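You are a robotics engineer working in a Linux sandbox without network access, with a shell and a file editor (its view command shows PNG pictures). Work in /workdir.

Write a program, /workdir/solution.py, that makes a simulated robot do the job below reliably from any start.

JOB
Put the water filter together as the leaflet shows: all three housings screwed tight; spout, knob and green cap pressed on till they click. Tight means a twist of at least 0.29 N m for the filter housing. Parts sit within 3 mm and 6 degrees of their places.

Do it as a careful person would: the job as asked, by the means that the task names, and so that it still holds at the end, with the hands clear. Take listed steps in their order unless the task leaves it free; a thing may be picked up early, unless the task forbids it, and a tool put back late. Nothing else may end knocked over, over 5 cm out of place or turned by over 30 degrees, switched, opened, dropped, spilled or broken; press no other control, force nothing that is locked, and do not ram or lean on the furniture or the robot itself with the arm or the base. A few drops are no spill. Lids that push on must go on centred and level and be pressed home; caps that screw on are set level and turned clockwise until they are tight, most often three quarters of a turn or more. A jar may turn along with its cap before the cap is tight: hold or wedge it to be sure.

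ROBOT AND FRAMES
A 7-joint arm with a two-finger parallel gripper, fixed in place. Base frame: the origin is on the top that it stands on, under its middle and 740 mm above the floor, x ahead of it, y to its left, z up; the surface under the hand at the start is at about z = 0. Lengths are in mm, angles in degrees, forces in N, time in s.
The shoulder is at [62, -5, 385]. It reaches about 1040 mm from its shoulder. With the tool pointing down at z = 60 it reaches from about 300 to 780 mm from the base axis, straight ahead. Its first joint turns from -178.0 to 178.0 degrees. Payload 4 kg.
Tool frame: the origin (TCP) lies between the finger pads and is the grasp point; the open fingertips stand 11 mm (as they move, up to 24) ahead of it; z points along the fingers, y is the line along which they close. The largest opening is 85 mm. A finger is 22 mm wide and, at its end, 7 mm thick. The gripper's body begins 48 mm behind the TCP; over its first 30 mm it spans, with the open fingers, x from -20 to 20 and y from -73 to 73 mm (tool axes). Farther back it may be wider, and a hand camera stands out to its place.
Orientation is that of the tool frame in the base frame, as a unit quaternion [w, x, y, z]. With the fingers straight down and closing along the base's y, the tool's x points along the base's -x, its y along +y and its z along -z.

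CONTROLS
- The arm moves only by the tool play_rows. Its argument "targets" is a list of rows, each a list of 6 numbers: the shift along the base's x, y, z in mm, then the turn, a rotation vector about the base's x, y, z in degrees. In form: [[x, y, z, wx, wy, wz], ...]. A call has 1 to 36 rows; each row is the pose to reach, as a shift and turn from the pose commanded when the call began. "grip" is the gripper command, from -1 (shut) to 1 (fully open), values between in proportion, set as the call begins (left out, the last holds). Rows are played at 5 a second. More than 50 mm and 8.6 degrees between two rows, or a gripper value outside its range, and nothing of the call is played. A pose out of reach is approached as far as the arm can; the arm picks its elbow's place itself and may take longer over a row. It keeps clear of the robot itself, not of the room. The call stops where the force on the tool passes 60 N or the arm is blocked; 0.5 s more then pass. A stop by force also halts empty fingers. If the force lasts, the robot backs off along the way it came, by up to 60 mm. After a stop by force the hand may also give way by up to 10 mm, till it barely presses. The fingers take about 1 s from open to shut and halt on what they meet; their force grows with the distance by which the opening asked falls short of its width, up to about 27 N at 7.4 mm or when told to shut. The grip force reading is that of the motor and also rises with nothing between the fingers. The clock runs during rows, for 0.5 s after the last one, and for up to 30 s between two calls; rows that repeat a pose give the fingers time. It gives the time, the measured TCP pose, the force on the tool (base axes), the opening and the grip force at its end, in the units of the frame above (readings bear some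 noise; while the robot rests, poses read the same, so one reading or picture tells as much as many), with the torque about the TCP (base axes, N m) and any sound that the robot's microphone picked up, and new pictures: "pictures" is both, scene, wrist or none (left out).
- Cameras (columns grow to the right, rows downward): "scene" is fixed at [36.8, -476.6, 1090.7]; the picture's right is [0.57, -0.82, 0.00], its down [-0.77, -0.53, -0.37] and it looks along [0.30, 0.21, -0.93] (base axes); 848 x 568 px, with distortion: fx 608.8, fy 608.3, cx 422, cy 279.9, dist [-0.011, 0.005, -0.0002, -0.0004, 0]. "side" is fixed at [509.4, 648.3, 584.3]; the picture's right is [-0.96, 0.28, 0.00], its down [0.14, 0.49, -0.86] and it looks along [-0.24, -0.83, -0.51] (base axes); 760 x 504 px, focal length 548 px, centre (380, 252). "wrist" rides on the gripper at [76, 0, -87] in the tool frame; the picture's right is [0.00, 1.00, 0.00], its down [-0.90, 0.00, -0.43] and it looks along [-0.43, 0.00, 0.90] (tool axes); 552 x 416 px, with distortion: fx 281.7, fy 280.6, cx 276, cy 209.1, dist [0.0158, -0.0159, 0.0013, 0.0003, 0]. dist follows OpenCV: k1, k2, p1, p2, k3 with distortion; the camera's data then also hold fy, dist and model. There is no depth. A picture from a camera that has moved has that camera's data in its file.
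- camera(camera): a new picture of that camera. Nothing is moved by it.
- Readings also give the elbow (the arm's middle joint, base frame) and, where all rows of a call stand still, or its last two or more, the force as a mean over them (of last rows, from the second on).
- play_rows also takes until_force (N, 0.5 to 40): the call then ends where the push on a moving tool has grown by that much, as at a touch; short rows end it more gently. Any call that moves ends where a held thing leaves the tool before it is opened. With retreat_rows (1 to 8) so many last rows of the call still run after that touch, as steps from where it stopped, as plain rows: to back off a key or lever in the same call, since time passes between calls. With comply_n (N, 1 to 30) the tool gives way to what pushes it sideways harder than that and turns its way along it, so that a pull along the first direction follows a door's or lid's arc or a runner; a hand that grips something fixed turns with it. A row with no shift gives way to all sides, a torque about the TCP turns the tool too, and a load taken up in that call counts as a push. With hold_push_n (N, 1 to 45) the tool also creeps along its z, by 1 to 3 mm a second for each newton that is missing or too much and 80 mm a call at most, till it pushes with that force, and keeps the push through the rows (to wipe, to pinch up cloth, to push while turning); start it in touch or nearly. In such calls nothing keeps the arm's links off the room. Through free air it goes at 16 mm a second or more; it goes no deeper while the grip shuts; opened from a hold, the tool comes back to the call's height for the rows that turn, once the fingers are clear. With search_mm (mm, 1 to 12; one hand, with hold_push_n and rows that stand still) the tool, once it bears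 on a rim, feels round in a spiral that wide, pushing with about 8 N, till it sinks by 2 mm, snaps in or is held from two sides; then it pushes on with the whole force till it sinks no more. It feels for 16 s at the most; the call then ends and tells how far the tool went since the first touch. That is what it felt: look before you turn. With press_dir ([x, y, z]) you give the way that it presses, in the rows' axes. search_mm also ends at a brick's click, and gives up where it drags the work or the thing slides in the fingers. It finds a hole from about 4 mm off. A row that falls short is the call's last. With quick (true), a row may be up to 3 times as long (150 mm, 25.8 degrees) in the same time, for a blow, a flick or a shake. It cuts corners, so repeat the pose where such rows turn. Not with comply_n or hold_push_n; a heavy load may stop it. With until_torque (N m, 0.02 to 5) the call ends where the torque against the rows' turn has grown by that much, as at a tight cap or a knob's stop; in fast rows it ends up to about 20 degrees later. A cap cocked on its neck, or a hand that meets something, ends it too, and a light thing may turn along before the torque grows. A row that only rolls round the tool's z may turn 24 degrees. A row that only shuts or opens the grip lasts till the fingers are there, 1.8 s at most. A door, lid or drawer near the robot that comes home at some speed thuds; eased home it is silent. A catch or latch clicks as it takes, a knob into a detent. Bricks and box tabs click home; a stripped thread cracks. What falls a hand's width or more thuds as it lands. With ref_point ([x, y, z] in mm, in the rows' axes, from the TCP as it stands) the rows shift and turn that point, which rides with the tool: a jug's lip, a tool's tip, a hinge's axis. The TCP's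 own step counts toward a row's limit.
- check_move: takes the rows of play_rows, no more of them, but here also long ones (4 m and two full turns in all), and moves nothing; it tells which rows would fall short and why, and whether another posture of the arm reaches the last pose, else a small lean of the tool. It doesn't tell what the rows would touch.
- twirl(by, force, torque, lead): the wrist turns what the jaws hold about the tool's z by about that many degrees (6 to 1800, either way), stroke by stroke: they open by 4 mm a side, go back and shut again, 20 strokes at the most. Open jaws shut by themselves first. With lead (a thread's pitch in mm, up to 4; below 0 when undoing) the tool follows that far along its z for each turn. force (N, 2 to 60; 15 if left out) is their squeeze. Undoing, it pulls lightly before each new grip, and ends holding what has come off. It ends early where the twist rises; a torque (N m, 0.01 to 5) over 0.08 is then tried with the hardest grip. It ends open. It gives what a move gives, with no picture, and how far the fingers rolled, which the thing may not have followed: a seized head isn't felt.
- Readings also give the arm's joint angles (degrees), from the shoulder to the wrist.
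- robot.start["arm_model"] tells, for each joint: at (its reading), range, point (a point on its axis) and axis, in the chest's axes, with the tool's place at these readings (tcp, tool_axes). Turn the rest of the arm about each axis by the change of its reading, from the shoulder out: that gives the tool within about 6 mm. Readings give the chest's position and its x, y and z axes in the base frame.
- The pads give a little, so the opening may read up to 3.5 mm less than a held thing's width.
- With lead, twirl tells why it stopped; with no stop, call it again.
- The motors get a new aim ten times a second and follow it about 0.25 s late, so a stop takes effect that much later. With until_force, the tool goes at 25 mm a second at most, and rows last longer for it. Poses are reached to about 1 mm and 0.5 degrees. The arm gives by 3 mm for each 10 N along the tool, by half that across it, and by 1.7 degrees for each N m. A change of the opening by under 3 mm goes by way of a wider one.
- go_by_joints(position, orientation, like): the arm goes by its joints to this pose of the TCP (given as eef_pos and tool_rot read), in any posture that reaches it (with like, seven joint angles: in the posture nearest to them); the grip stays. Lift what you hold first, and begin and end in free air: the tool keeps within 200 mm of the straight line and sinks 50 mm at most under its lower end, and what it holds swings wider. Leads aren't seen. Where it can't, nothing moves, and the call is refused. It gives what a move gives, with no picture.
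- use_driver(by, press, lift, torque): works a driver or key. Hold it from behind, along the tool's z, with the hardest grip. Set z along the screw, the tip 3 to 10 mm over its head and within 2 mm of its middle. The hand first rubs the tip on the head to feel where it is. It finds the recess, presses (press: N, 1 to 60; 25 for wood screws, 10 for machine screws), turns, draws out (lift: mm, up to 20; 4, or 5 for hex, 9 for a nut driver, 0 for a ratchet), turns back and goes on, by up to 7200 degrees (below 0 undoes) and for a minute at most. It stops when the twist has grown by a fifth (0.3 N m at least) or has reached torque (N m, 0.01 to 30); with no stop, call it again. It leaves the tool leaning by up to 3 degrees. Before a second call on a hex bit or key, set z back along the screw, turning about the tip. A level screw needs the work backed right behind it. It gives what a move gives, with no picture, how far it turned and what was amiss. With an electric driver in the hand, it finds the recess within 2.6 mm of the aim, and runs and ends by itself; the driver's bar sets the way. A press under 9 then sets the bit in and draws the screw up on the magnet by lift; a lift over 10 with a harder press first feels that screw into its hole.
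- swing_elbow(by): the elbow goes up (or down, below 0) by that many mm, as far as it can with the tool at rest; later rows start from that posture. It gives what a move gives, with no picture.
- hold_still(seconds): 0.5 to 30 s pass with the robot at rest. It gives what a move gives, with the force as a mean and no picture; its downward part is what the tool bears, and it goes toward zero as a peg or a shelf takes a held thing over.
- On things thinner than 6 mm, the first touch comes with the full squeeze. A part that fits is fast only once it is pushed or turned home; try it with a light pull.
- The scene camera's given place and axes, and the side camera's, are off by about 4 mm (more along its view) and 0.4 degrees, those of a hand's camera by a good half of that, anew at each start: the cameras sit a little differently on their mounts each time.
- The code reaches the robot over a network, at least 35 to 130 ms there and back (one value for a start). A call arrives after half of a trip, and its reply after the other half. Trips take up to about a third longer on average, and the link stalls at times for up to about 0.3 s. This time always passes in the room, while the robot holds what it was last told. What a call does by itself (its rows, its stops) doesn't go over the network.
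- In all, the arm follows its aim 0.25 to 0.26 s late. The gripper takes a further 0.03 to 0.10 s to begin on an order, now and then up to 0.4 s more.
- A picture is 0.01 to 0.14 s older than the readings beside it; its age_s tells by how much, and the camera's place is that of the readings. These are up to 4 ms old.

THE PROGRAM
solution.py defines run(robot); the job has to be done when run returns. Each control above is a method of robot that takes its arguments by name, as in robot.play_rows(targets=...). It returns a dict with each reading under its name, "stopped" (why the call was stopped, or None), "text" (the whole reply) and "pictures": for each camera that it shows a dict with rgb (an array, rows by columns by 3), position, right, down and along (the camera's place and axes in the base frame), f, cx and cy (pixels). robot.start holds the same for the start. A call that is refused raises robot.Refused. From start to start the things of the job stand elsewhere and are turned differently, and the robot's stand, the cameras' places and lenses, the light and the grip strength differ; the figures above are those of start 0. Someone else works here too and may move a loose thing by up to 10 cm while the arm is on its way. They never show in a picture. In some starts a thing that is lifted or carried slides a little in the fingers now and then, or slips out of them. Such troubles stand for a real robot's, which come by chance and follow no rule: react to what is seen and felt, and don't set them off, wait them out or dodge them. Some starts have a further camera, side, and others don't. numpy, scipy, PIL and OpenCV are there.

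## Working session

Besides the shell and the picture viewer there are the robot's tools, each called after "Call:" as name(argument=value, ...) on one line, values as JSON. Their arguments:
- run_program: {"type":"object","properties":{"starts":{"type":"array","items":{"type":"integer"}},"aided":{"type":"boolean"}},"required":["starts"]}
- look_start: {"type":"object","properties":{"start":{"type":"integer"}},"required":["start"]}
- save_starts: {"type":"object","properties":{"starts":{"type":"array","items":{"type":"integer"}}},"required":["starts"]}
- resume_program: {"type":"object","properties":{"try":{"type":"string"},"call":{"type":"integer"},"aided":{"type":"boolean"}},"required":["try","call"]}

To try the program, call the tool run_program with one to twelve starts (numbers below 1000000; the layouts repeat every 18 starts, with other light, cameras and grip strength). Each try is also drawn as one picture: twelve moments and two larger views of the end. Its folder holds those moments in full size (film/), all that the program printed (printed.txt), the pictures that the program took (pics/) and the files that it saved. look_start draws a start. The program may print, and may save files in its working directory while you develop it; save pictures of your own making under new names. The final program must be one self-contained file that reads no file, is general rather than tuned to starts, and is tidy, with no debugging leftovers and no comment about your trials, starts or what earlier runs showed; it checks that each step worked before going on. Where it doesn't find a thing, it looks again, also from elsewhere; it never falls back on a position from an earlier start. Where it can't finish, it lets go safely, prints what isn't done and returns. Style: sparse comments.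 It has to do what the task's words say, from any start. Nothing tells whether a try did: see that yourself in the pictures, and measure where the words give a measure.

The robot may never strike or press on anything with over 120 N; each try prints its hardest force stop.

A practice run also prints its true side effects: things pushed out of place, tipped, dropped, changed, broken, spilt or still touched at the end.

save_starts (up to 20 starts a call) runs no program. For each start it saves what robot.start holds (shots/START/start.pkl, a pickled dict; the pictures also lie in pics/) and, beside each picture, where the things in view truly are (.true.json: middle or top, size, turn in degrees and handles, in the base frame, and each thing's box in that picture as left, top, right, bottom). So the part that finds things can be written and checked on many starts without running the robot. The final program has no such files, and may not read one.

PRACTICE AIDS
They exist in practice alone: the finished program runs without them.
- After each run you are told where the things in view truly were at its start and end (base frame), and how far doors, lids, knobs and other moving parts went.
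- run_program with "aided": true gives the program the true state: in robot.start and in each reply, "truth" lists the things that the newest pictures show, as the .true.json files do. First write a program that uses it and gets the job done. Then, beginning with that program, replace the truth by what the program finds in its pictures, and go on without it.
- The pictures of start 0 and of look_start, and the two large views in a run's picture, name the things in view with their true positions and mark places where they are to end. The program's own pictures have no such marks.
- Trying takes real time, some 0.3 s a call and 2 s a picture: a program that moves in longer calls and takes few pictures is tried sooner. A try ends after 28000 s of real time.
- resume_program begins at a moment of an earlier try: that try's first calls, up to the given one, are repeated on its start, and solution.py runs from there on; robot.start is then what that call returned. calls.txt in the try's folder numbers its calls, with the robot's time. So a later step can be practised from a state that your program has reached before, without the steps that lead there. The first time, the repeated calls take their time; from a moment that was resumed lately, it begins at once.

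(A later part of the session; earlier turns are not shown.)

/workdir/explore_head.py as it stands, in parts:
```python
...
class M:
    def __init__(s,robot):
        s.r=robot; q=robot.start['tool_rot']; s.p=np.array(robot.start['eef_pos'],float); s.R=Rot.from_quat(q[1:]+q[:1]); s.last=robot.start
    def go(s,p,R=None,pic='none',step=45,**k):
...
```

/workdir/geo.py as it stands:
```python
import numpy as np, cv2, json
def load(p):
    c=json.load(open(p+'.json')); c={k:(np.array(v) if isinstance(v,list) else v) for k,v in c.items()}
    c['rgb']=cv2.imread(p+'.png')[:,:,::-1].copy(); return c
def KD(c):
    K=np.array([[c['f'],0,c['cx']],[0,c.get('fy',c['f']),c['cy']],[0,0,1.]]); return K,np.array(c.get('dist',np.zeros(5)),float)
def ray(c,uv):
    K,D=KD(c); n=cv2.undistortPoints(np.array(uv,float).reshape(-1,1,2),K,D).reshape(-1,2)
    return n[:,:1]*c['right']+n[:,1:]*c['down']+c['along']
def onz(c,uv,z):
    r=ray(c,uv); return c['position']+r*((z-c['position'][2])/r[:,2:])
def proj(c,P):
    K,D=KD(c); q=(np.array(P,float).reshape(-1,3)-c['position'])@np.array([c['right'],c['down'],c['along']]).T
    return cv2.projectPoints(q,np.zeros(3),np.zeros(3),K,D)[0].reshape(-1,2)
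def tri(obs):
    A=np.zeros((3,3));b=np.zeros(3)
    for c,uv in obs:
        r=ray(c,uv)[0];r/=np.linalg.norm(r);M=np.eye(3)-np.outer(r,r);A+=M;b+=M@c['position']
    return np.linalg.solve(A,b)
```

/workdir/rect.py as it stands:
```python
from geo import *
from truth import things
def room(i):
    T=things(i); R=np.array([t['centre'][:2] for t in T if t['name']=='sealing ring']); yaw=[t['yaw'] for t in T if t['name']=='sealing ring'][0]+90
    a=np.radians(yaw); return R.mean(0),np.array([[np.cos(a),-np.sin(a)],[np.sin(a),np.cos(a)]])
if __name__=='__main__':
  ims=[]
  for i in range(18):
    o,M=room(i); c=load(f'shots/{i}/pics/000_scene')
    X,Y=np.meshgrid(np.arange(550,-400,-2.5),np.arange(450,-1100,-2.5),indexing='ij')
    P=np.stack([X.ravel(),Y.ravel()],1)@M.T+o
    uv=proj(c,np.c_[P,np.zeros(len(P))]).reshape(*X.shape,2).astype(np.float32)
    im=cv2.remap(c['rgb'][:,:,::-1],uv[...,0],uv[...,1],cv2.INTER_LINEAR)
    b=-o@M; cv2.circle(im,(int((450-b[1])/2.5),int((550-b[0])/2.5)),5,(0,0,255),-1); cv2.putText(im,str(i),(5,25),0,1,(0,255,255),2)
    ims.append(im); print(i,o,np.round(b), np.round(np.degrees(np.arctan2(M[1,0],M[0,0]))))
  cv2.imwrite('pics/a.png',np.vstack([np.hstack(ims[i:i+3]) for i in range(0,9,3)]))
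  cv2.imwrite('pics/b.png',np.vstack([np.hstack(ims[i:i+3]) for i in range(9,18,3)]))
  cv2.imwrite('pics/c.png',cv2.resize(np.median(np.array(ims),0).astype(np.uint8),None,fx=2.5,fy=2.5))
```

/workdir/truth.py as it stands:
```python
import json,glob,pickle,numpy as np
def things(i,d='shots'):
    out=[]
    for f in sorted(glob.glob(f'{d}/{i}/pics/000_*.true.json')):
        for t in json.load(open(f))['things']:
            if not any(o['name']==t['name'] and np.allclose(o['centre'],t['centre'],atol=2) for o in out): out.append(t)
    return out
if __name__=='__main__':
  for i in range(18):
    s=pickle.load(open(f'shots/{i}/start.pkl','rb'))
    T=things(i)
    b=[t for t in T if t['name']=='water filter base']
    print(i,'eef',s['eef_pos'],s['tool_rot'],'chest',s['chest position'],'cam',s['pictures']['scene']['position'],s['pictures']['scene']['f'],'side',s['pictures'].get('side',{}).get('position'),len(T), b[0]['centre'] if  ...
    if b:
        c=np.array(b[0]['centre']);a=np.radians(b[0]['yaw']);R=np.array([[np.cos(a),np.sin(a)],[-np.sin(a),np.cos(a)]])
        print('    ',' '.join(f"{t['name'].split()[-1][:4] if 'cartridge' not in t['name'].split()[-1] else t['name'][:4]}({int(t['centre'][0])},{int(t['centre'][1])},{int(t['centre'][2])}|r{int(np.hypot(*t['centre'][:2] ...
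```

View /workdir/pics/a.png

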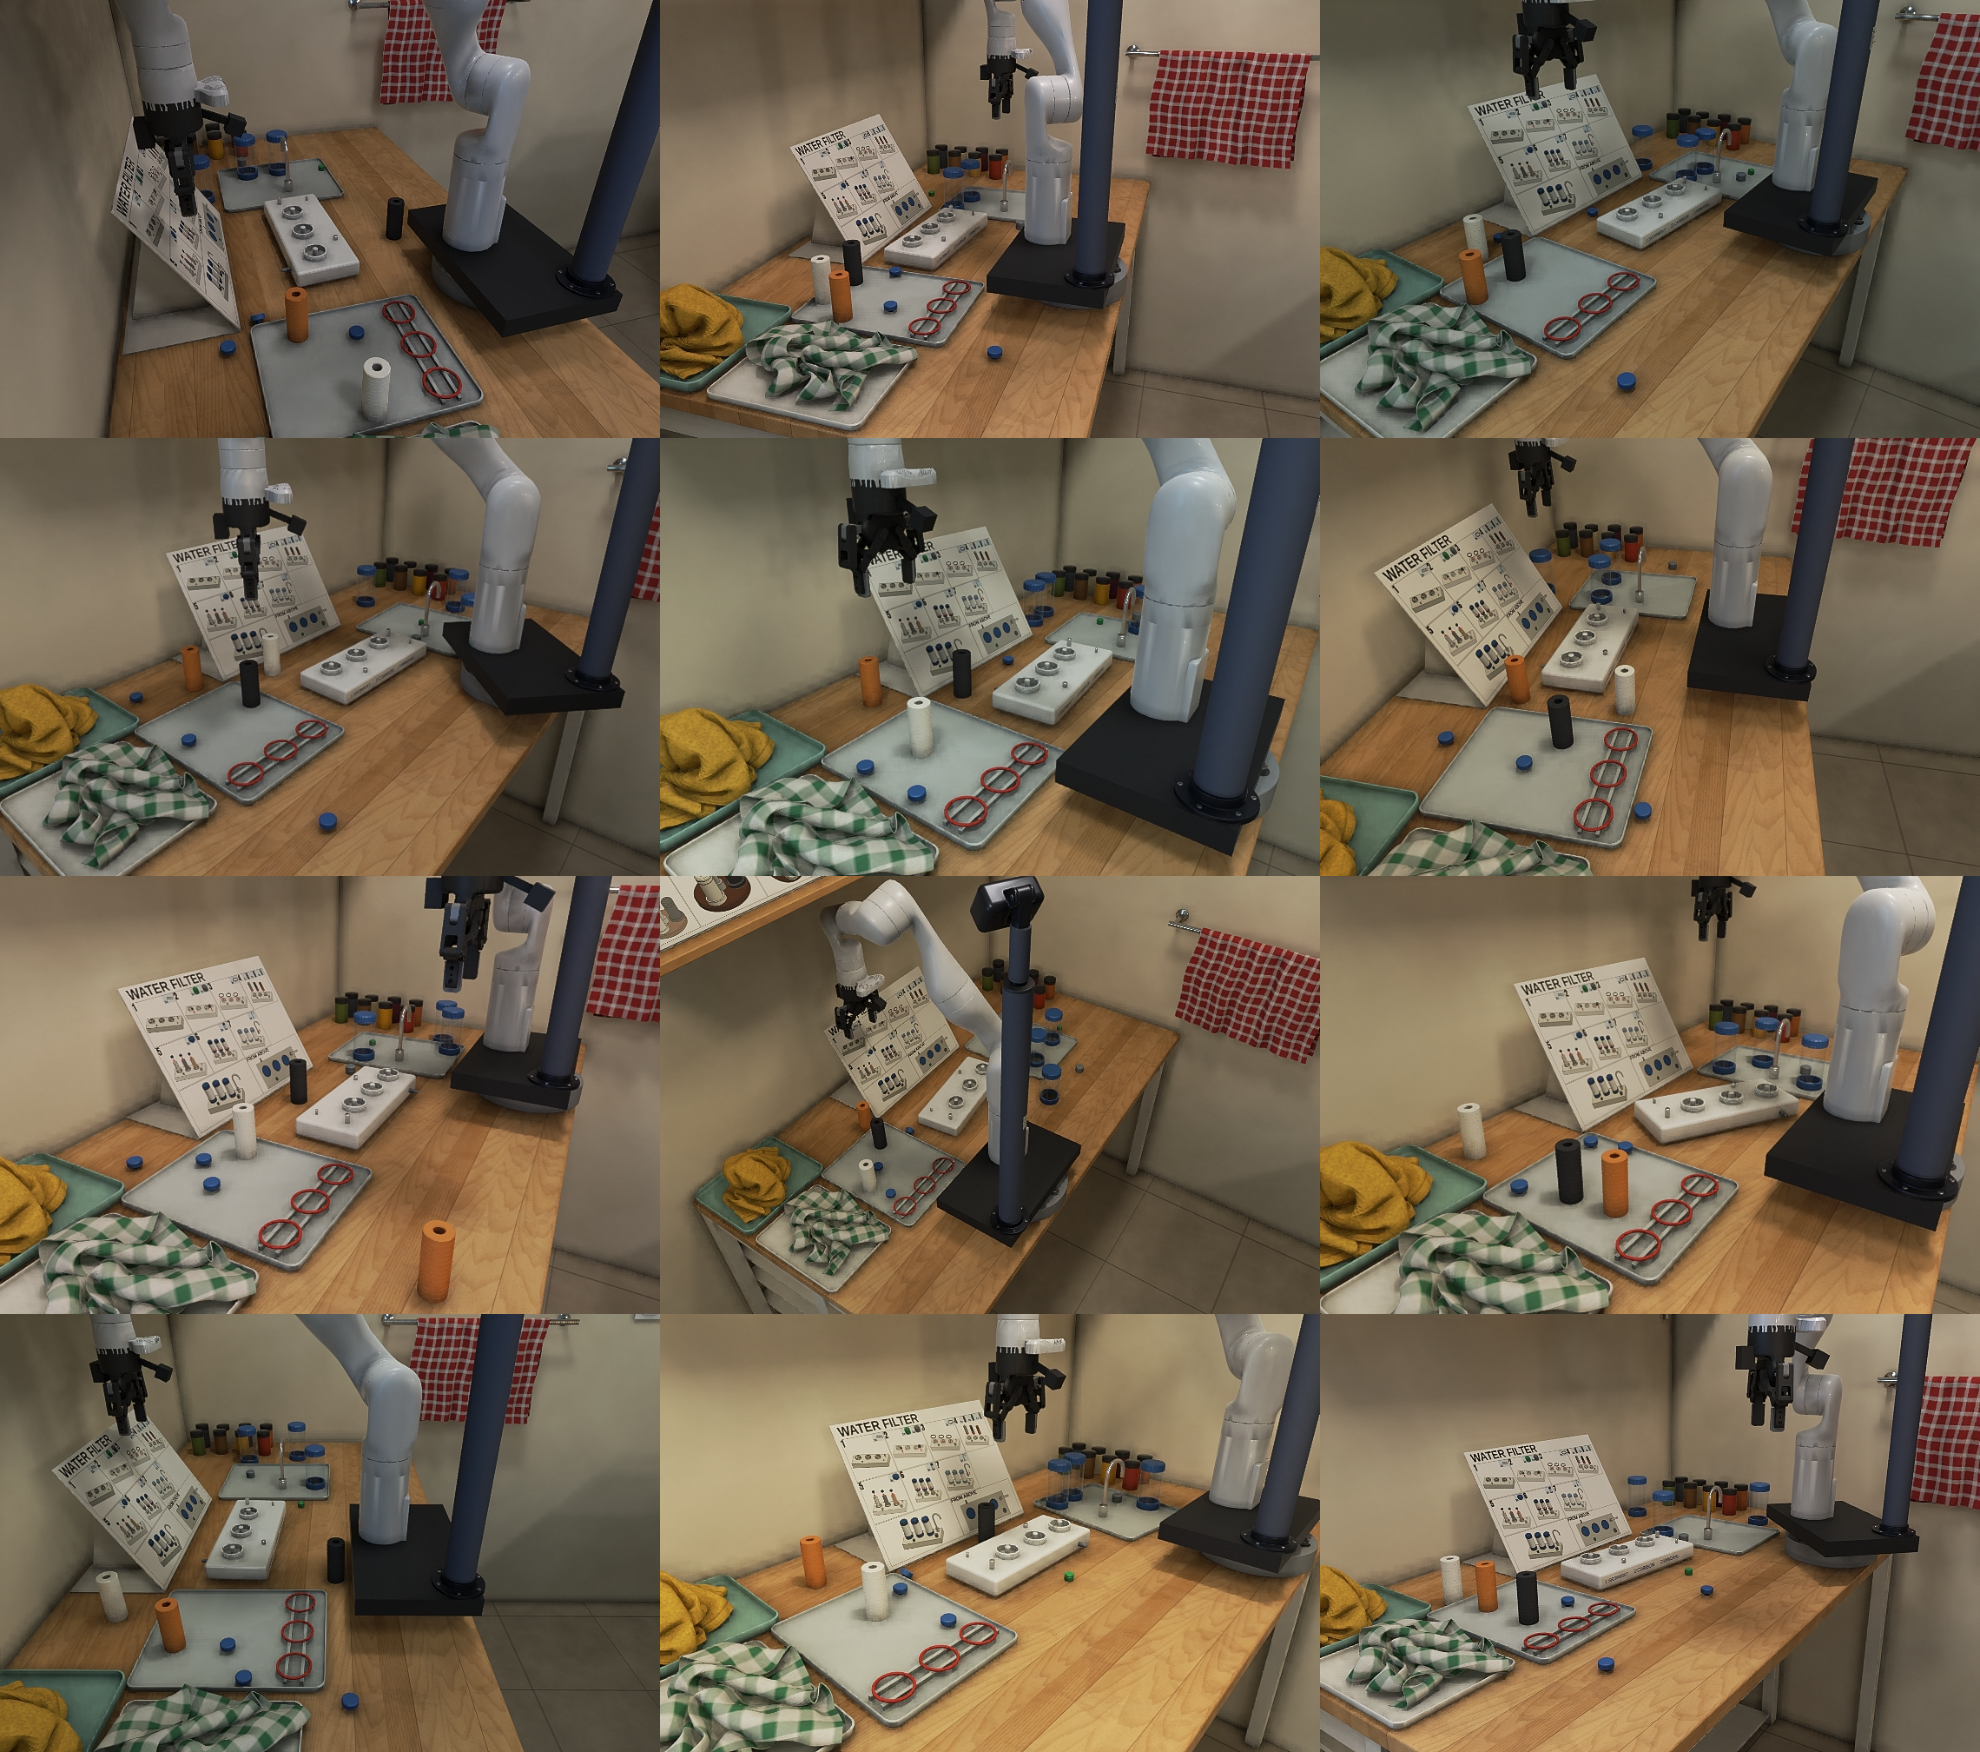

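```bash
cd /workdir; cat > t1.py <<'E'
from geo import *
import pickle
from scipy.spatial.transform import Rotation as Rot
from rect import room
s=load('shots/0/pics/000_scene');print(onz(s,[(281,350),(201,456),(45,341),(73,335)],100))
s=load('shots/1/pics/000_scene');print(onz(s,[(378,202),(551,232),(564,126),(392,116),(540,138)],100))
s=load('shots/12/pics/000_scene');print(onz(s,[(221,367),(424,358),(428,484),(221,489),(247,474)],100))
ims=[]
for i,cam in ((0,'side'),(3,'side'),(4,'side'),(6,'side'),(14,'side'),(16,'side'),(12,'side'),(2,'side')):
    st=pickle.load(open(f'shots/{i}/start.pkl','rb'));c=load(f'shots/{i}/pics/000_{cam}');q=st['tool_rot'];R=Rot.from_quat(q[1:]+q[:1]);p=np.array(st['eef_pos'])
    v=R.inv().apply(c['position']-p)
    for plane in ([0] if abs(v[1])>2.5*abs(v[0]) else [0,1]):
        A,Z=np.meshgrid(np.arange(-130,130,.6),np.arange(-330,30,.6))
        P=np.zeros((A.size,3));P[:,plane]=A.ravel();P[:,2]=Z.ravel()
        uv=proj(c,R.apply(P)+p).reshape(*A.shape,2).astype(np.float32)
        im=cv2.remap(c['rgb'][:,:,::-1],uv[...,0],uv[...,1],cv2.INTER_CUBIC)
        im=(255*(im/255.)**.55).astype(np.uint8)
        for a in range(-100,101,50): cv2.line(im,(int((a+130)/.6),0),(int((a+130)/.6),600),(0,255,255),1)
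        for z in range(-300,1,50): cv2.line(im,(0,int((z+330)/.6)),(440,int((z+330)/.6)),(0,255,255),1)
        cv2.putText(im,f'{i} {"xy"[plane]} {np.round(v)}',(5,20),0,.6,(0,0,255),2); ims.append(im)
while len(ims)%4: ims.append(ims[0]*0)
cv2.imwrite('pics/a.png',np.vstack([np.hstack(ims[i:i+4]) for i in range(0,len(ims),4)]))
E
python3 t1.py
```

```text
[[ 123.68805635 -130.87075549  100.        ]
 [ -81.07023198 -136.10742168  100.        ]
 [ -89.93320904  208.02161534  100.        ]
 [ -55.63608946  176.67419286  100.        ]]
[[ 120.97485718 -128.41931308  100.        ]
 [ 123.07594184  218.8058849   100.        ]
 [ -97.29081992  213.99373092  100.        ]
 [ -59.27745043 -132.16832677  100.        ]
 [ -64.09137329  169.7440663   100.        ]]
[[ 114.05068608  222.56187133  100.        ]
 [ 114.67057395 -126.5929457   100.        ]
 [ -93.75809422 -124.13669954  100.        ]
 [ -87.24857488  217.37242702  100.        ]
 [ -65.15111749  174.87378831  100.        ]]
```

View /workdir/pics/a.png

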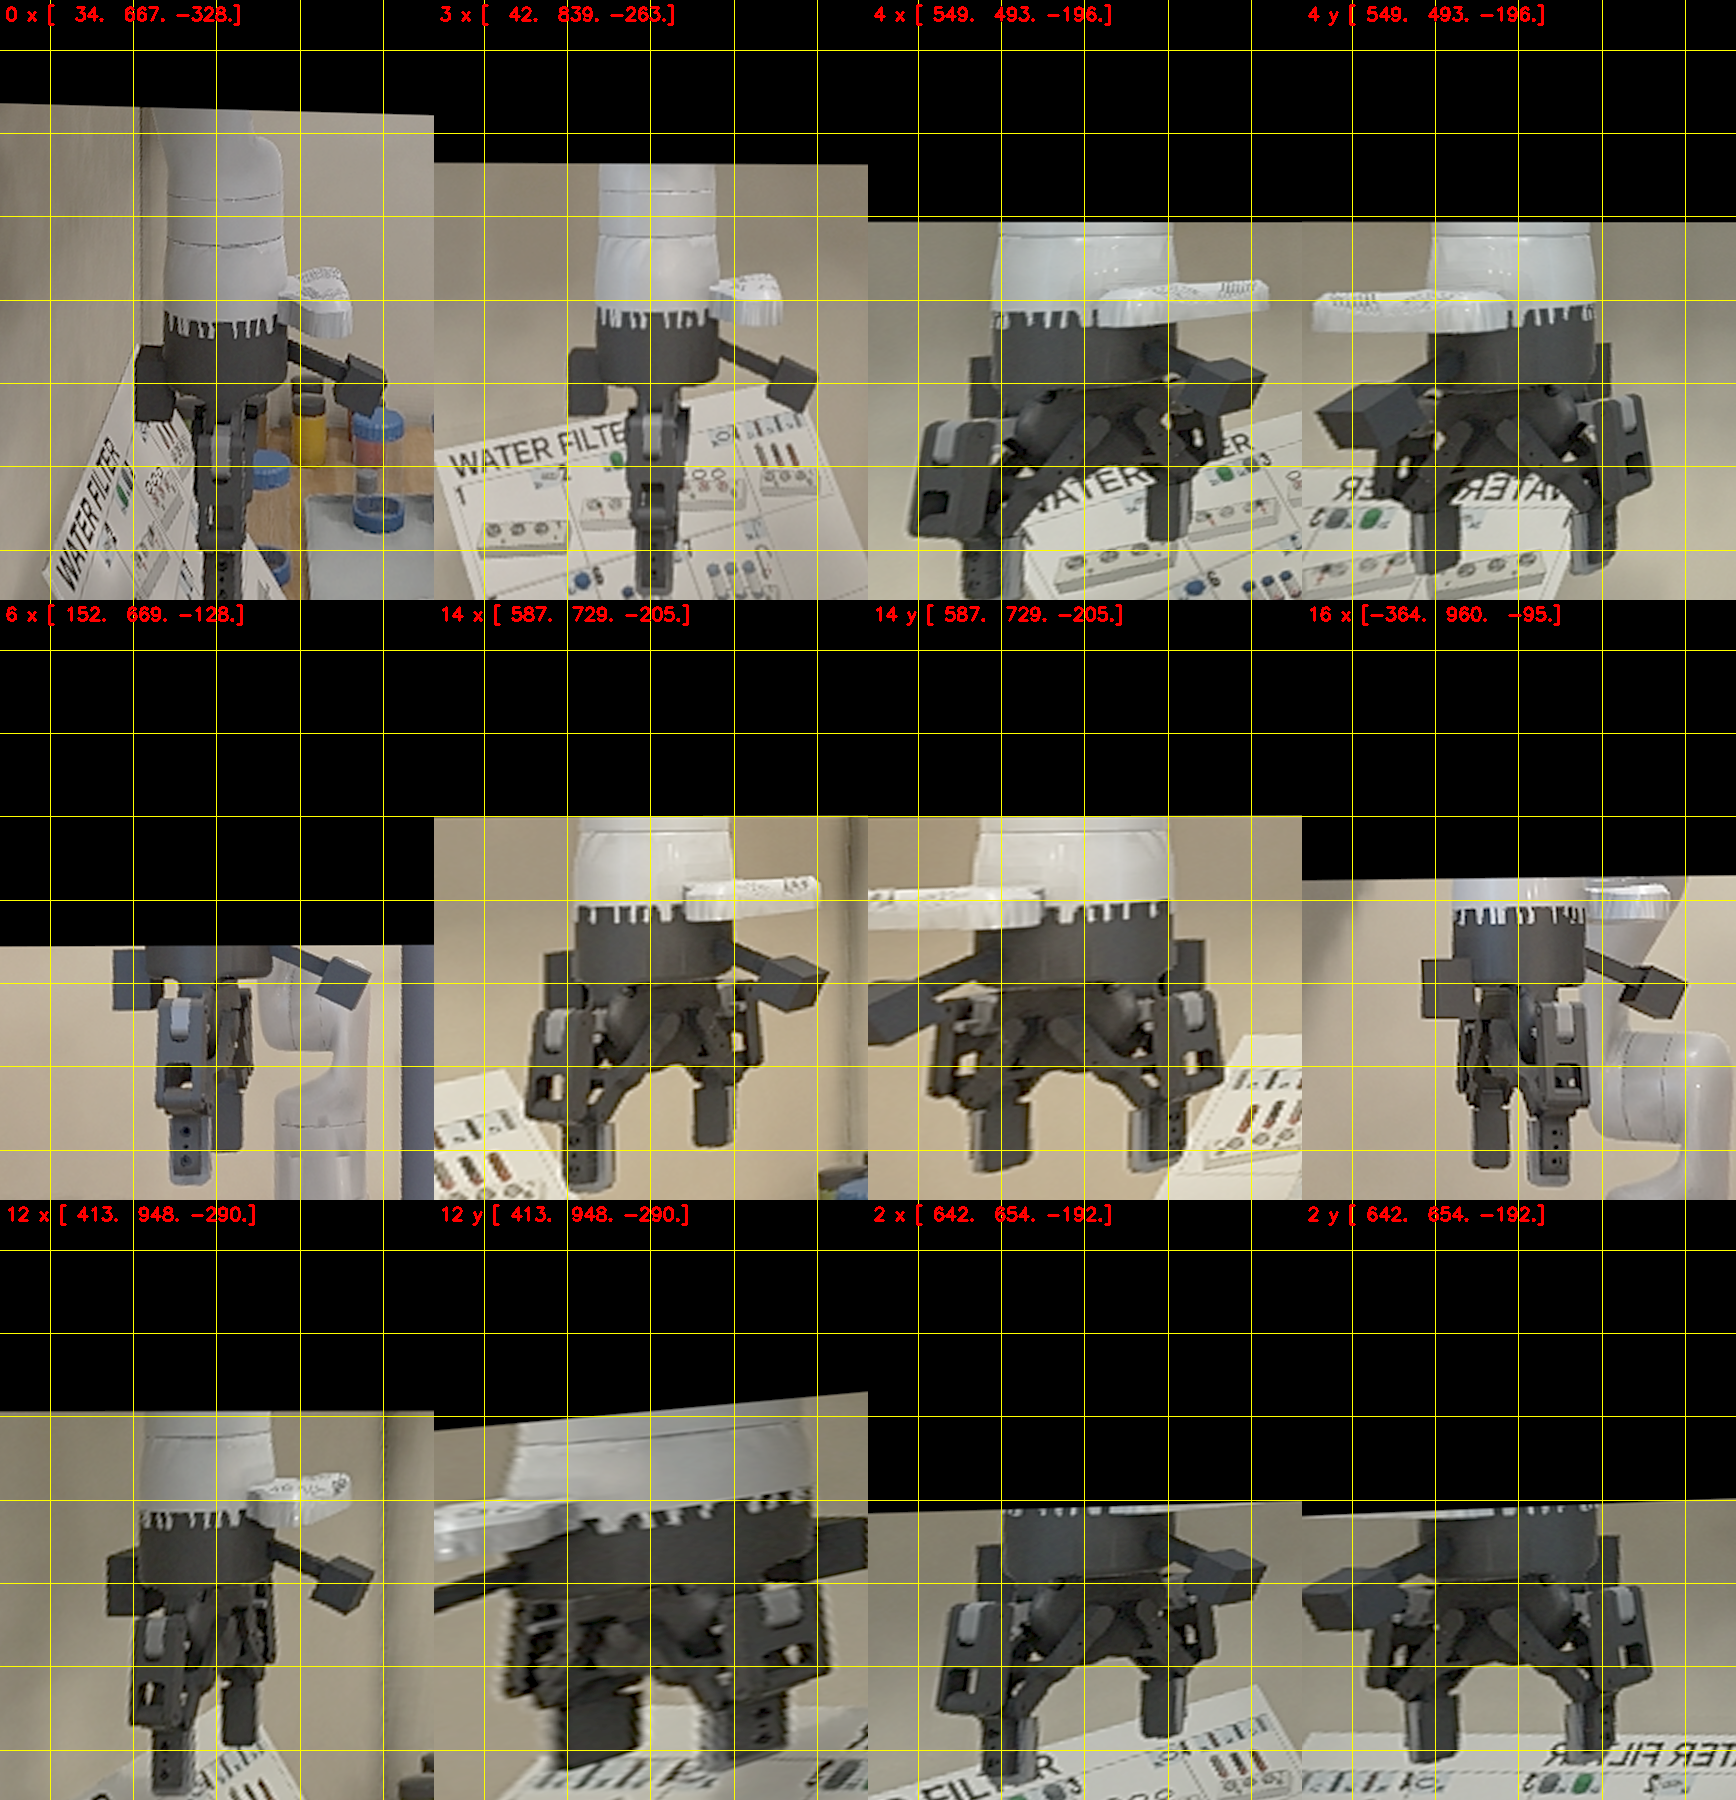

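```bash
cd /workdir; cat > t2.py <<'E'
from geo import *
import glob,re
from scipy.spatial.transform import Rotation as Rot
txt=open('runs/003_start0/printed.txt').read()
P=[json.loads(x) for x in re.findall(r'eef_pos: (\[.*\])',txt)];Q=[json.loads(x) for x in re.findall(r'tool_rot: (\[.*\])',txt)]
idx=[1,2,3,4,5,6,7,8,10,11,12]
for f,i in zip(sorted(glob.glob('runs/003_start0/pics/*wrist.png'))[1:],idx):
    c=load(f[:-4]);q=Q[i];R=Rot.from_quat(q[1:]+q[:1])
    print(P[i],q,c['position'],np.round(R.inv().apply(c['position']-P[i]),1),np.round(R.inv().apply(c['along']),4),np.round(R.inv().apply(c['right']),4),c['along'],c['right'])
E
python3 t2.py
```

```text
[579.9, -31.2, 260.2] [0.216, -0.002, 0.976, 0.001] [475.  -30.8 307.5] [ 75.1   0.9 -87.1] [-0.43    0.0011  0.9029] [-0.002   1.     -0.0022] [ 0.7708  0.0051 -0.6371] [-0.0034  1.      0.0039]
[579.8, -130.9, 260.6] [0.216, -0.002, 0.976, 0.002] [ 474.5 -130.7  308.2] [ 75.4   0.8 -87.6] [-4.307e-01  6.000e-04  9.025e-01] [-0.0014  1.     -0.0014] [ 0.7713  0.0062 -0.6365] [-0.0041  1.      0.0049]
[579.4, -230.4, 260.8] [0.216, -0.002, 0.976, 0.001] [ 474.4 -230.1  307.7] [ 75.4   0.8 -86.8] [-0.4313  0.0012  0.9021] [-0.002   1.     -0.0023] [ 0.7717  0.0052 -0.6359] [-0.0035  1.      0.004 ]
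[579.6, -330.3, 259.6] [0.216, -0.002, 0.976, 0.001] [ 474.4 -330.3  307.2] [ 75.3   0.5 -87.5] [-0.4309  0.0015  0.9024] [-0.0016  1.     -0.0024] [ 0.7714  0.0055 -0.6363] [-0.0039  1.      0.0039]
[540.4, -330.8, 185.6] [0.217, -0.002, 0.976, 0.001] [ 435.4 -330.6  232.7] [ 75.1   0.7 -87.2] [-0.4304  0.0014  0.9027] [-0.0019  1.     -0.0024] [ 0.7723  0.0054 -0.6353] [-0.0036  1.      0.0041]
[540.1, -230.8, 184.5] [0.217, -0.001, 0.976, 0.0] [ 435.1 -230.4  231.5] [ 75.2   0.6 -87.1] [-0.4305  0.0016  0.9026] [-0.0018  1.     -0.0025] [ 0.7724  0.0028 -0.6352] [-0.0014  1.      0.0026]
[540.1, -130.5, 184.8] [0.217, -0.001, 0.976, 0.0] [ 435.  -130.   231.9] [ 75.2   0.7 -87.2] [-0.4308  0.0011  0.9025] [-0.0026  1.     -0.0024] [ 0.7726  0.0023 -0.6349] [-6.0e-04  1.0e+00  2.8e-03]
[539.8, -29.9, 184.2] [0.217, -0.001, 0.976, 0.0] [434.7 -29.3 231.1] [ 75.3   0.8 -87. ] [-0.4305  0.0014  0.9026] [-0.0015  1.     -0.0022] [ 0.7724  0.0026 -0.6352] [-0.0015  1.      0.0022]
[299.4, -110.9, 130.3] [0.001, 0.0, 1.0, -0.002] [ 223.8 -110.   217.2] [ 75.4   0.6 -87.1] [-0.4317  0.0023  0.9021] [-7.0e-04  1.0e+00 -2.9e-03] [ 0.4335 -0.0013 -0.9012] [ 7.0e-04  1.0e+00 -1.1e-03]
[299.8, -221.0, 129.7] [0.001, 0.0, 1.0, -0.002] [ 224.2 -219.9  216.7] [ 75.4   0.8 -87.2] [-0.4318  0.0031  0.9021] [ 1.0e-04  1.0e+00 -3.4e-03] [ 4.336e-01 -5.000e-04 -9.012e-01] [-1.e-04  1.e+00 -6.e-04]
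[299.7, -330.5, 129.3] [0.0, 0.0, 1.0, 0.0] [ 224.5 -330.1  216.6] [ 75.2   0.4 -87.3] [-0.4319  0.0018  0.9019] [-8.0e-04  1.0e+00 -2.4e-03] [ 0.4319  0.0018 -0.9019] [8.0e-04 1.0e+00 2.4e-03]
```

```bash
mkdir -p /workdir/src; cd /workdir; cat > src/10_head.py <<'E'
"""Puts the water filter together as its leaflet shows. Lengths in mm, angles in degrees."""
import cv2
import numpy as np
from scipy.optimize import least_squares
from scipy.spatial.transform import Rotation

X, Y, Z = np.eye(3)


class Trouble(Exception):
    """A step that did not work."""


# ---------------------------------------------------------------- poses

def unit(v):
    return v / np.maximum(np.linalg.norm(v, axis=-1, keepdims=True), 1e-9)


def shift(x=0.0, y=0.0, z=0.0):
    T = np.eye(4)
    T[:3, 3] = x, y, z
    return T


def turn(axis, angle=1.0):
    T = np.eye(4)
    T[:3, :3] = Rotation.from_rotvec(np.asarray(axis, float) * angle, degrees=True).as_matrix()
    return T


def apply(T, points):
    return np.asarray(points, float) @ T[:3, :3].T + T[:3, 3]


def inv(T):
    return np.linalg.inv(T)


def rotvec(R):
    return Rotation.from_matrix(R).as_rotvec(degrees=True)


def wrap(angle):
    return (angle + 180) % 360 - 180


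def heading(v):
    return np.degrees(np.arctan2(v[..., 1], v[..., 0]))


def angle_between(a, b):
    return np.degrees(np.arccos(np.clip(unit(a) @ unit(b), -1, 1)))


def standing(point, axis=Z, yaw=0.0):
    """The frame at point whose z is axis, leant there by the shortest way."""
    return shift(*point) @ turn(unit(np.cross(Z, axis) + 1e-9 * X), angle_between(Z, axis)) @ turn(Z, yaw)


def pointing(yaw, tilt=0.0):
    """Tool pointing down, its camera behind it as seen along yaw, the fingers tilted forward."""
    return turn(Z, yaw) @ turn(Y, 180 - tilt)


def between(A, B, step=45.0, step_angle=8.0):
    """Poses on the straight way from A to B, without A."""
    d, w = B[:3, 3] - A[:3, 3], rotvec(B[:3, :3] @ A[:3, :3].T)
    n = int(max(np.linalg.norm(d) / step, np.linalg.norm(w) / step_angle)) + 1
    return [shift(*(A[:3, 3] + d * s)) @ turn(w, s) @ shift(*-A[:3, 3]) @ A for s in np.arange(1, n + 1) / n]

E
cat > src/20_arm.py <<'E'

# ---------------------------------------------------------------- the arm and what is in its way

class Solid:
    """A box, or an upright cylinder if only a radius and a height are given."""

    def __init__(self, T, low, high):
        low, high = np.array(low, float), np.array(high, float)
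        self.round = len(low) == 2
        middle = (0, 0, (low[1] + high[1]) / 2) if self.round else (low + high) / 2
        self.half = np.array([high[0], (high[1] - low[1]) / 2]) if self.round else (high - low) / 2
        self.T = T @ shift(*middle)

    def distance(self, points):
        p = (points - self.T[:3, 3]) @ self.T[:3, :3]
        if self.round:
            p = np.stack([np.hypot(p[..., 0], p[..., 1]), p[..., 2]], -1)
        d = np.abs(p) - self.half
        return np.linalg.norm(np.maximum(d, 0), axis=-1) + np.minimum(d.max(-1), 0)

    def corners(self):
        if self.round:
            r, h = self.half
            return apply(self.T, np.vstack([circle(r, -h, 16), circle(r, h, 16)]))
        return apply(self.T, self.half * [[a, b, c] for a in (-1, 1) for b in (-1, 1) for c in (-1, 1)])


def circle(radius, z=0.0, n=48):
    a = np.arange(n) * 2 * np.pi / n
    return np.stack([radius * np.cos(a), radius * np.sin(a), np.full(n, float(z))], 1)


def post(T, radius, low, high):
    return Solid(T, (0, low), (radius, high))


ROBOT_BODY = [Solid(np.eye(4), (-97, -134, 0), (123, 222, 100)), post(shift(60), 52, 100, 440),
              post(shift(-62, 174), 45, 100, 1100)]


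def fingertip(gap):
    """How far the fingertips stand ahead of the TCP at this opening."""
    return np.sqrt(57.2 ** 2 - (gap / 2 - 4.9) ** 2) - 32.6


def hand_spheres(gap):
    """The hand as rows of x, y, z, radius and the room to spare that is wanted there."""
    tip, inner = fingertip(gap), gap / 2
    rows = [(0, y, -70, 22, 4) for y in (-22, 0, 22)]
    rows += [(0, 0, z, 42, 8) for z in (-115, -150, -190, -230, -270)]
    rows += [(55, y, -149, 22, 8) for y in (-30, 0, 30)]
    rows += [(82, 0, -98, 22, 6), (55, 0, -110, 10, 6), (-42, 0, -92, 20, 6), (-42, 0, -108, 20, 6)]
    for side in (-1, 1):
        rows += [(x, side * (inner + r), tip - back, r, 0) for x in (-7.5, 0, 7.5)
                 for back, r in ((3.5, 3.5), (12, 4), (21, 4.5), (31, 5))]
        for x in (-8, 8):
            rows += [(x, side * (inner + 17), tip - 48, 13, 3), (x, side * (inner / 2 + 39), -58, 13, 4),
                     (x, side * 60, -78, 13, 4)]
    return np.array(rows, float)


def room_to_spare(spheres, poses, solids):
    """The least distance, for each pose, of spheres that ride with it from the solids."""
    poses = np.reshape(poses, (-1, 4, 4))
    points = np.einsum('nij,kj->nki', poses[:, :3, :3], spheres[:, :3]) + poses[:, None, :3, 3]
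    return least_distance(points, spheres[:, 3] + spheres[:, 4], solids)


def least_distance(points, radii, solids):
    least = np.full(len(points), 60.0)
    middle = points.mean(1)
    reach = (np.linalg.norm(points - middle[:, None], axis=-1) + radii).max(1)
    for solid in solids:
        near = solid.distance(middle) - reach < least
        if near.any():
            least[near] = np.minimum(least[near], (solid.distance(points[near]) - radii).min(1))
    return least


class Arm:
    """Kinematics, for many postures at once."""
    SPARE = np.array([10, 10, 10, 1.5, 10, 8, 22])

    def __init__(self, start):
        model = start['arm_model']
        chest = shift(*start['chest position'])
        chest[:3, :3] = np.transpose(start['chest axes'])
        self.at = np.array(model['at'])
        self.low, self.high = np.transpose(model['range']) + [self.SPARE, -self.SPARE]
        self.points = apply(chest, model['point'])
        self.axes = unit(np.array(model['axis']) @ chest[:3, :3].T)
        tool = shift(*model['tcp'])
        tool[:3, :3] = Rotation.from_matrix(np.transpose(model['tool_axes'])).as_matrix()
        self.tool = chest @ tool
        self.foot = np.append(self.points[0, :2], self.points[1, 2])
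        self.upper, self.fore = np.linalg.norm(self.points[[3, 5]] - self.points[[1, 3]], axis=1)
        self.hand = np.linalg.norm(self.tool[:3, 3] - self.points[5])

    def forward(self, q):
        """Tool poses, and the joints' points and axes."""
        q = np.radians(np.atleast_2d(q) - self.at)
        R, t = np.tile(np.eye(3), (len(q), 1, 1)), np.zeros((len(q), 3))
        points, axes = [], []
        for k, (point, axis) in enumerate(zip(self.points, self.axes)):
            points.append(R @ point + t)
            axes.append(R @ axis)
            K = np.cross(np.eye(3), axis)
            R = R @ (np.eye(3) + np.sin(q[:, k, None, None]) * K + (1 - np.cos(q[:, k, None, None])) * (K @ K))
            t = points[-1] - R @ point
        T = np.tile(np.eye(4), (len(q), 1, 1))
        T[:, :3, :3], T[:, :3, 3] = R @ self.tool[:3, :3], R @ self.tool[:3, 3] + t
        return T, np.stack(points, 1), np.stack(axes, 1)

    def elbow_up(self, T):
        """Postures near those that reach the poses with the elbow straight up."""
        wrist = T[:, :3, 3] - self.hand * T[:, :3, 2] - self.foot
        a, b = self.upper, self.fore
        d = np.clip(np.linalg.norm(wrist, axis=1), a - b + 1, a + b - 1)
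        q = np.zeros((len(T), 7))
        q[:, 0] = np.arctan2(wrist[:, 1], wrist[:, 0])
        q[:, 1] = np.arctan2(np.hypot(wrist[:, 0], wrist[:, 1]), wrist[:, 2]) \
            - np.arccos((a * a + d * d - b * b) / (2 * a * d))
        q[:, 3] = np.pi - np.arccos((a * a + b * b - d * d) / (2 * a * b))
        forearm = Rotation.from_euler('ZY', np.c_[q[:, 0], q[:, 1] + q[:, 3]]).as_matrix()
        local = forearm.transpose(0, 2, 1) @ T[:, :3, :3]
        q[:, 5] = np.arctan2(local[:, 0, 2], local[:, 2, 2])
        roll = Rotation.from_euler('y', -q[:, 5]).as_matrix() @ local
        q[:, 6] = np.arctan2(roll[:, 1, 0], -roll[:, 0, 0])
        return np.degrees(q)

    def solve(self, T, seed=None):
        """Joint angles for the poses, and how many degrees they keep from their ends (below 0: no good)."""
        T = np.reshape(T, (-1, 4, 4))
        q = self.elbow_up(T) if seed is None else np.array(np.broadcast_to(seed, (len(T), 7)), float)
        for _ in range(9):
            now, points, axes = self.forward(q)
            error = np.c_[(T[:, :3, 3] - now[:, :3, 3]) / 300,
                          np.cross(now[:, :3, :3], T[:, :3, :3], axis=1).sum(2) / 2]
            J = np.concatenate([np.cross(axes, now[:, None, :3, 3] - points) / 300, axes], 2)
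            step = J @ np.linalg.solve(J.transpose(0, 2, 1) @ J + 2e-3 * np.eye(6), error[..., None])
            q += np.degrees(np.clip(step[..., 0], -0.4, 0.4))
        if seed is None:
            q = wrap(q)
        spare = np.minimum(q - self.low, self.high - q).min(1)
        return q, np.where((np.linalg.norm(error, axis=1) < 0.006) & (q[:, 3] > 14), spare, -99)

    def room(self, q, solids):
        """Room to spare for the links."""
        _, points, _ = self.forward(q)
        shoulder, elbow, wrist = points[:, 1], points[:, 3], points[:, 5]
        chain = [shoulder + (elbow - shoulder) * s for s in (0.5, 0.75, 1)]
        chain += [elbow + (wrist - elbow) * s for s in (0.25, 0.5, 0.75, 1)]
        return least_distance(np.stack(chain, 1), np.array([70, 75, 85, 70, 60, 60, 68]), solids)

E
cat > src/30_motion.py <<'E'

# ---------------------------------------------------------------- moving

class Mover:
    """Keeps track of the commanded pose and plays ways through free air."""

    def __init__(self, robot):
        self.robot = robot
        self.arm = Arm(robot.start)
        self.opening = 85.0
        self.note(robot.start)
        self.aim = self.pose

    def note(self, reply):
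        self.reply = reply
        w, *v = reply['tool_rot']
        self.pose = shift(*reply['eef_pos'])
        self.pose[:3, :3] = Rotation.from_quat([*v, w]).as_matrix()
        self.joints = np.array(reply['joint angles'], float)
        self.force = np.array(reply['ft_force'], float)
        self.gap = reply['finger_gap']
        return reply

    def play(self, poses, opening=None, pictures='none', **options):
        """One call. Tells whether all of its rows were played."""
        rows = [[*(T[:3, 3] - self.aim[:3, 3]), *rotvec(T[:3, :3] @ self.aim[:3, :3].T)] for T in poses]
        if opening is not None:
            self.opening = float(np.clip(opening, 0, 85))
            options['grip'] = self.opening / 42.5 - 1
        reply = self.note(self.robot.play_rows(targets=np.round(rows, 3).tolist(), pictures=pictures, **options))
        whole = not reply['stopped'] and 'out of reach' not in reply['text']
        self.aim = poses[-1] if whole else self.pose
        return whole

    def follow(self, poses, opening=None, pictures='none'):
        for first in range(0, len(poses), 20):
            last = first + 20 >= len(poses)
            if not self.play(poses[first:first + 20] + poses[-1:] * last, opening, pictures if last else 'none'):
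                raise Trouble(f"a move ended early: {self.reply['stopped'] or 'out of reach'}")

    def line(self, T, step=45.0, **options):
        self.follow(between(self.aim, T, step), **options)

    def joint_way(self, postures):
        """Postures along straight joint moves, spaced for rows."""
        way = []
        for a, b in zip(postures, postures[1:]):
            fine = a + (b - a) * np.linspace(0, 1, 41)[:, None]
            T = self.arm.forward(fine)[0]
            cost = np.maximum(np.linalg.norm(np.diff(T[:, :3, 3], axis=0), axis=1) / 44,
                              np.linalg.norm(rotvec(T[1:, :3, :3] @ T[:-1, :3, :3].transpose(0, 2, 1)), axis=1) / 7.8)
            cost = np.append(0, np.cumsum(np.maximum(cost, np.abs(b - a).max() / 40 / 9) + 1e-6))
            marks = np.linspace(0, cost[-1], int(cost[-1]) + 2)[1:]
            way += list(a + (b - a) * np.interp(marks, cost, np.linspace(0, 1, 41))[:, None])
        return np.array(way)

    def plan(self, goal, posture, spheres, solids):
        """The shortest of a few ways, straight or over a height, that keeps clear of the solids."""
        arm = self.arm
        begin = arm.solve(self.aim, self.joints)[0][0]
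        raised = []
        for T, q in ((self.aim, begin), (goal, posture)):
            options = [[]]
            for height in (60, 140):
                up, spare = arm.solve(shift(z=height) @ T, q)
                if spare[0] > -1:
                    options.append([up[0]])
            raised.append(options)
        routes = [a + b for a in raised[0] for b in raised[1]]
        for lean, bend in ((16, 105), (8, 100), (22, 88), (0, 118)):
            over = [np.array([q[0], lean, 0, bend, 0, 180 - lean - bend, q[6] + q[4] * np.cos(np.radians(q[5]))])
                    for q in (begin, posture)]
            over = [np.clip(q, arm.low, arm.high) for q in over]
            routes += [a + middle + b for a in raised[0] for b in raised[1]
                       for middle in (over, [(over[0] + over[1]) / 2])]
        ways = sorted((self.joint_way([begin, *route, posture]) for route in routes), key=len)

        def room(q):
            return np.minimum(room_to_spare(spheres, arm.forward(q)[0], solids + ROBOT_BODY), arm.room(q, solids))

        ends = np.minimum(room(np.array([begin, posture])), 20)
        best, best_lack = None, np.inf
        for way in ways:
            full = np.vstack([begin, way])
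            fine = np.vstack([full[:-1] + np.diff(full, axis=0) * s for s in (0.33, 0.67, 1)])
            at = arm.forward(fine)[0][:, :3, 3]
            wanted = np.minimum.reduce([np.full(len(at), 20.0)] + [
                end - 1 + 0.1 * np.linalg.norm(at - T[:3, 3], axis=1) for end, T in zip(ends, (self.aim, goal))])
            lack = (wanted - room(fine)).max()
            if lack < best_lack:
                best, best_lack = way, lack
            if lack <= 0:
                break
        if best_lack > 12:
            raise Trouble('no free way')
        return list(arm.forward(best[:-1])[0]) + [goal] if len(best) > 1 else [goal]

    def travel(self, goal, posture, spheres, solids, **options):
        poses, way = [self.aim], self.plan(goal, posture, spheres, solids)
        for T in way:
            poses += between(poses[-1], T, 49, 8.5)
        self.follow(poses[1:], **options)

E
cat > src/40_room.py <<'E'

# ---------------------------------------------------------------- the counter

def furniture(F):
    """What stands around the work, in the frame of the ring rack: x toward the back wall."""
    return {
        'counter': Solid(F, (-2000, -2000, -100), (2000, 2000, 0)),
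        'back wall': Solid(F, (478, -2000, 0), (600, 2000, 2000)),
        'side wall': Solid(F, (-2000, -1200, 0), (2000, -1025, 2000)),
        'towel': Solid(F, (-800, -1200, 50), (-190, -935, 450)),
        'shelf': Solid(F, (225, -2000, 700), (600, 2000, 2000)),
        'leaflet': Solid(F @ shift(273) @ turn(Y, 27.5), (0, -548, 0), (6, -116, 306)),
        'easel': Solid(F, (380, -548, 0), (480, -116, 200)),
        'easel foot': Solid(F, (280, -548, 0), (480, -116, 6)),
        'jars': Solid(F, (150, -1030, 0), (470, -880, 110)),
        'green tray': Solid(F, (258, 92, 0), (480, 375, 30)),
        'yellow cloth': Solid(F, (270, 120, 0), (480, 345, 80)),
        'white tray': Solid(F, (-25, 135, 0), (250, 362, 55)),
    }

E
cat > build.sh <<'E'
#!/bin/bash
# usage: build.sh [extra files]; joins src/*.py and the extras into solution.py
cd /workdir; cat src/[0-9]*.py "$@" > solution.py; cat src/[0-9]*.py > lib.py
E
chmod +x build.sh; ./build.sh; cat > t3.py <<'E'
from lib import *
import geo,pickle,time
from rect import room
ims=[]
for i,cam in ((0,'side'),(1,'side'),(7,'side'),(14,'side'),(16,'scene'),(0,'scene'),(2,'scene'),(12,'scene'),(15,'scene')):
    st=pickle.load(open(f'shots/{i}/start.pkl','rb'));c=geo.load(f'shots/{i}/pics/000_{cam}')
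    o,M=room(i);F=shift(*o);F[:2,:2]=M
    im=c['rgb'][:,:,::-1].copy()
    for n,s in list(furniture(F).items())+[('r',b) for b in ROBOT_BODY[:1]]:
        P=s.corners()
        if n=='counter': continue
        for a in range(8):
            for b in (1,2,4):
                if not a&b:
                    L=P[a]+(P[a|b]-P[a])*np.linspace(0,1,200)[:,None]
                    d=(L-c['position'])@c['along'];L=L[(d>100)&(np.linalg.norm(L-c['position'],axis=1)<1.6*d)]
                    if len(L)>1: cv2.polylines(im,[geo.proj(c,L).astype(np.int32)],False,(0,255,255),1)
    ims.append(cv2.resize(im,(660,440)))
cv2.imwrite('pics/a.png',np.vstack([np.hstack(ims[i:i+3]) for i in range(0,9,3)]))
arm=Arm(st)
for i in range(18):
    s2=pickle.load(open(f'shots/{i}/start.pkl','rb'));arm=Arm(s2)
    T=shift(*s2['eef_pos'])@pointing(0)
    q,sp=arm.solve(T);print(np.round(arm.elbow_up(T[None])),np.round(q),sp,s2['joint angles'])
t=time.time();arm.solve(np.array([T]*1000));print(time.time()-t)
E
python3 t3.py
```

```text
[[  -2.   32.    0.   92.    0.   56. -178.]] [[  -2.   32.    0.   92.   -0.   56. -178.]] [-24.56744758] [26.9, 38.1, 47.8, 93.3, -31.0, 62.6, -150.5]
[[ -61.   24.    0.   99.    0.   57. -119.]] [[ -61.   24.    0.   99.   -0.   57. -119.]] [33.75621024] [-56.1, 24.0, 6.4, 99.5, -3.1, 56.7, -116.3]
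[[ 49.  29.   0.  80.   0.  70. 131.]] [[ 49.  29.   0.  80.  -0.  70. 131.]] [22.26671989] [45.2, 29.7, -6.6, 80.2, 3.4, 70.2, 128.0]
[[  8.  31.   0.  91.   0.  58. 172.]] [[  7.  31.   0.  91.  -0.  58. 173.]] [-19.55845527] [-23.6, 42.7, -54.2, 89.7, 36.7, 66.8, 141.7]
[[ 26.  24.   0. 103.   0.  53. 154.]] [[ 25.  24.   0. 103.  -0.  53. 155.]] [-1.68554977] [2.2, 27.8, -32.9, 102.5, 18.0, 55.0, 137.4]
[[ -20.   34.    0.   88.    0.   58. -160.]] [[ -20.   34.    0.   88.   -0.   58. -160.]] [-7.31437161] [4.4, 37.5, 39.8, 89.5, -26.1, 62.5, -138.2]
[[89. 23.  0. 93.  0. 64. 91.]] [[89. 23.  0. 93. -0. 64. 91.]] [44.51227014] [84.8, 23.0, -5.5, 92.6, 2.4, 64.5, 89.0]
[[  -3.   30.    0.   89.    0.   62. -177.]] [[  -3.   30.    0.   89.   -0.   62. -177.]] [-23.7948419] [24.9, 34.5, 45.5, 90.2, -26.1, 66.5, -153.8]
[[ -56.   28.    0.   86.    0.   66. -124.]] [[ -56.   28.    0.   86.   -0.   66. -124.]] [28.82184418] [-53.7, 27.8, 3.2, 86.3, -1.7, 65.9, -122.7]
[[ -36.   34.    0.   76.    0.   71. -144.]] [[ -36.   34.    0.   76.   -0.   71. -144.]] [9.04709061] [-22.9, 34.4, 23.0, 76.2, -13.4, 72.0, -133.6]
[[ -16.   30.    0.   88.    0.   62. -164.]] [[ -16.   30.    0.   88.   -0.   62. -164.]] [-11.2510546] [12.2, 35.3, 45.7, 89.4, -26.8, 66.7, -141.0]
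[[ -54.   34.    0.   87.    0.   59. -126.]] [[ -55.   34.    0.   87.   -0.   59. -125.]] [27.51492209] [-52.5, 34.0, 3.3, 86.6, -2.1, 59.4, -123.7]
[[ -13.   34.    0.   81.    0.   65. -167.]] [[ -14.   34.    0.   81.   -0.   65. -166.]] [-13.46441763] [11.9, 39.4, 45.1, 81.8, -28.5, 70.6, -143.8]
[[ 13.  20.   0.  89.   0.  70. 167.]] [[ 12.  20.   0.  89.  -0.  70. 168.]] [-14.61251126] [-26.4, 34.5, -65.1, 87.9, 31.7, 78.0, 138.5]
[[ 50.  30.   0.  95.   0.  55. 130.]] [[ 50.  30.   0.  95.  -0.  55. 130.]] [22.86613164] [44.2, 30.1, -8.4, 94.8, 5.1, 55.5, 125.6]
[[ 62.  16.   0. 104.   0.  60. 118.]] [[ 62.  16.   0. 104.  -0.  60. 118.]] [34.71997051] [58.3, 16.4, -4.3, 103.7, 1.4, 59.9, 116.8]
[[ 55.  21.   0.  89.   0.  70. 125.]] [[ 54.  21.   0.  89.  -0.  70. 126.]] [27.32052977] [50.0, 21.0, -6.2, 88.6, 2.4, 70.4, 123.5]
[[ -40.   24.    0.   90.    0.   66. -140.]] [[ -40.   24.    0.   90.   -0.   66. -140.]] [13.08974023] [-31.8, 24.0, 12.1, 89.9, -5.3, 66.7, -135.0]
0.027083396911621094
```

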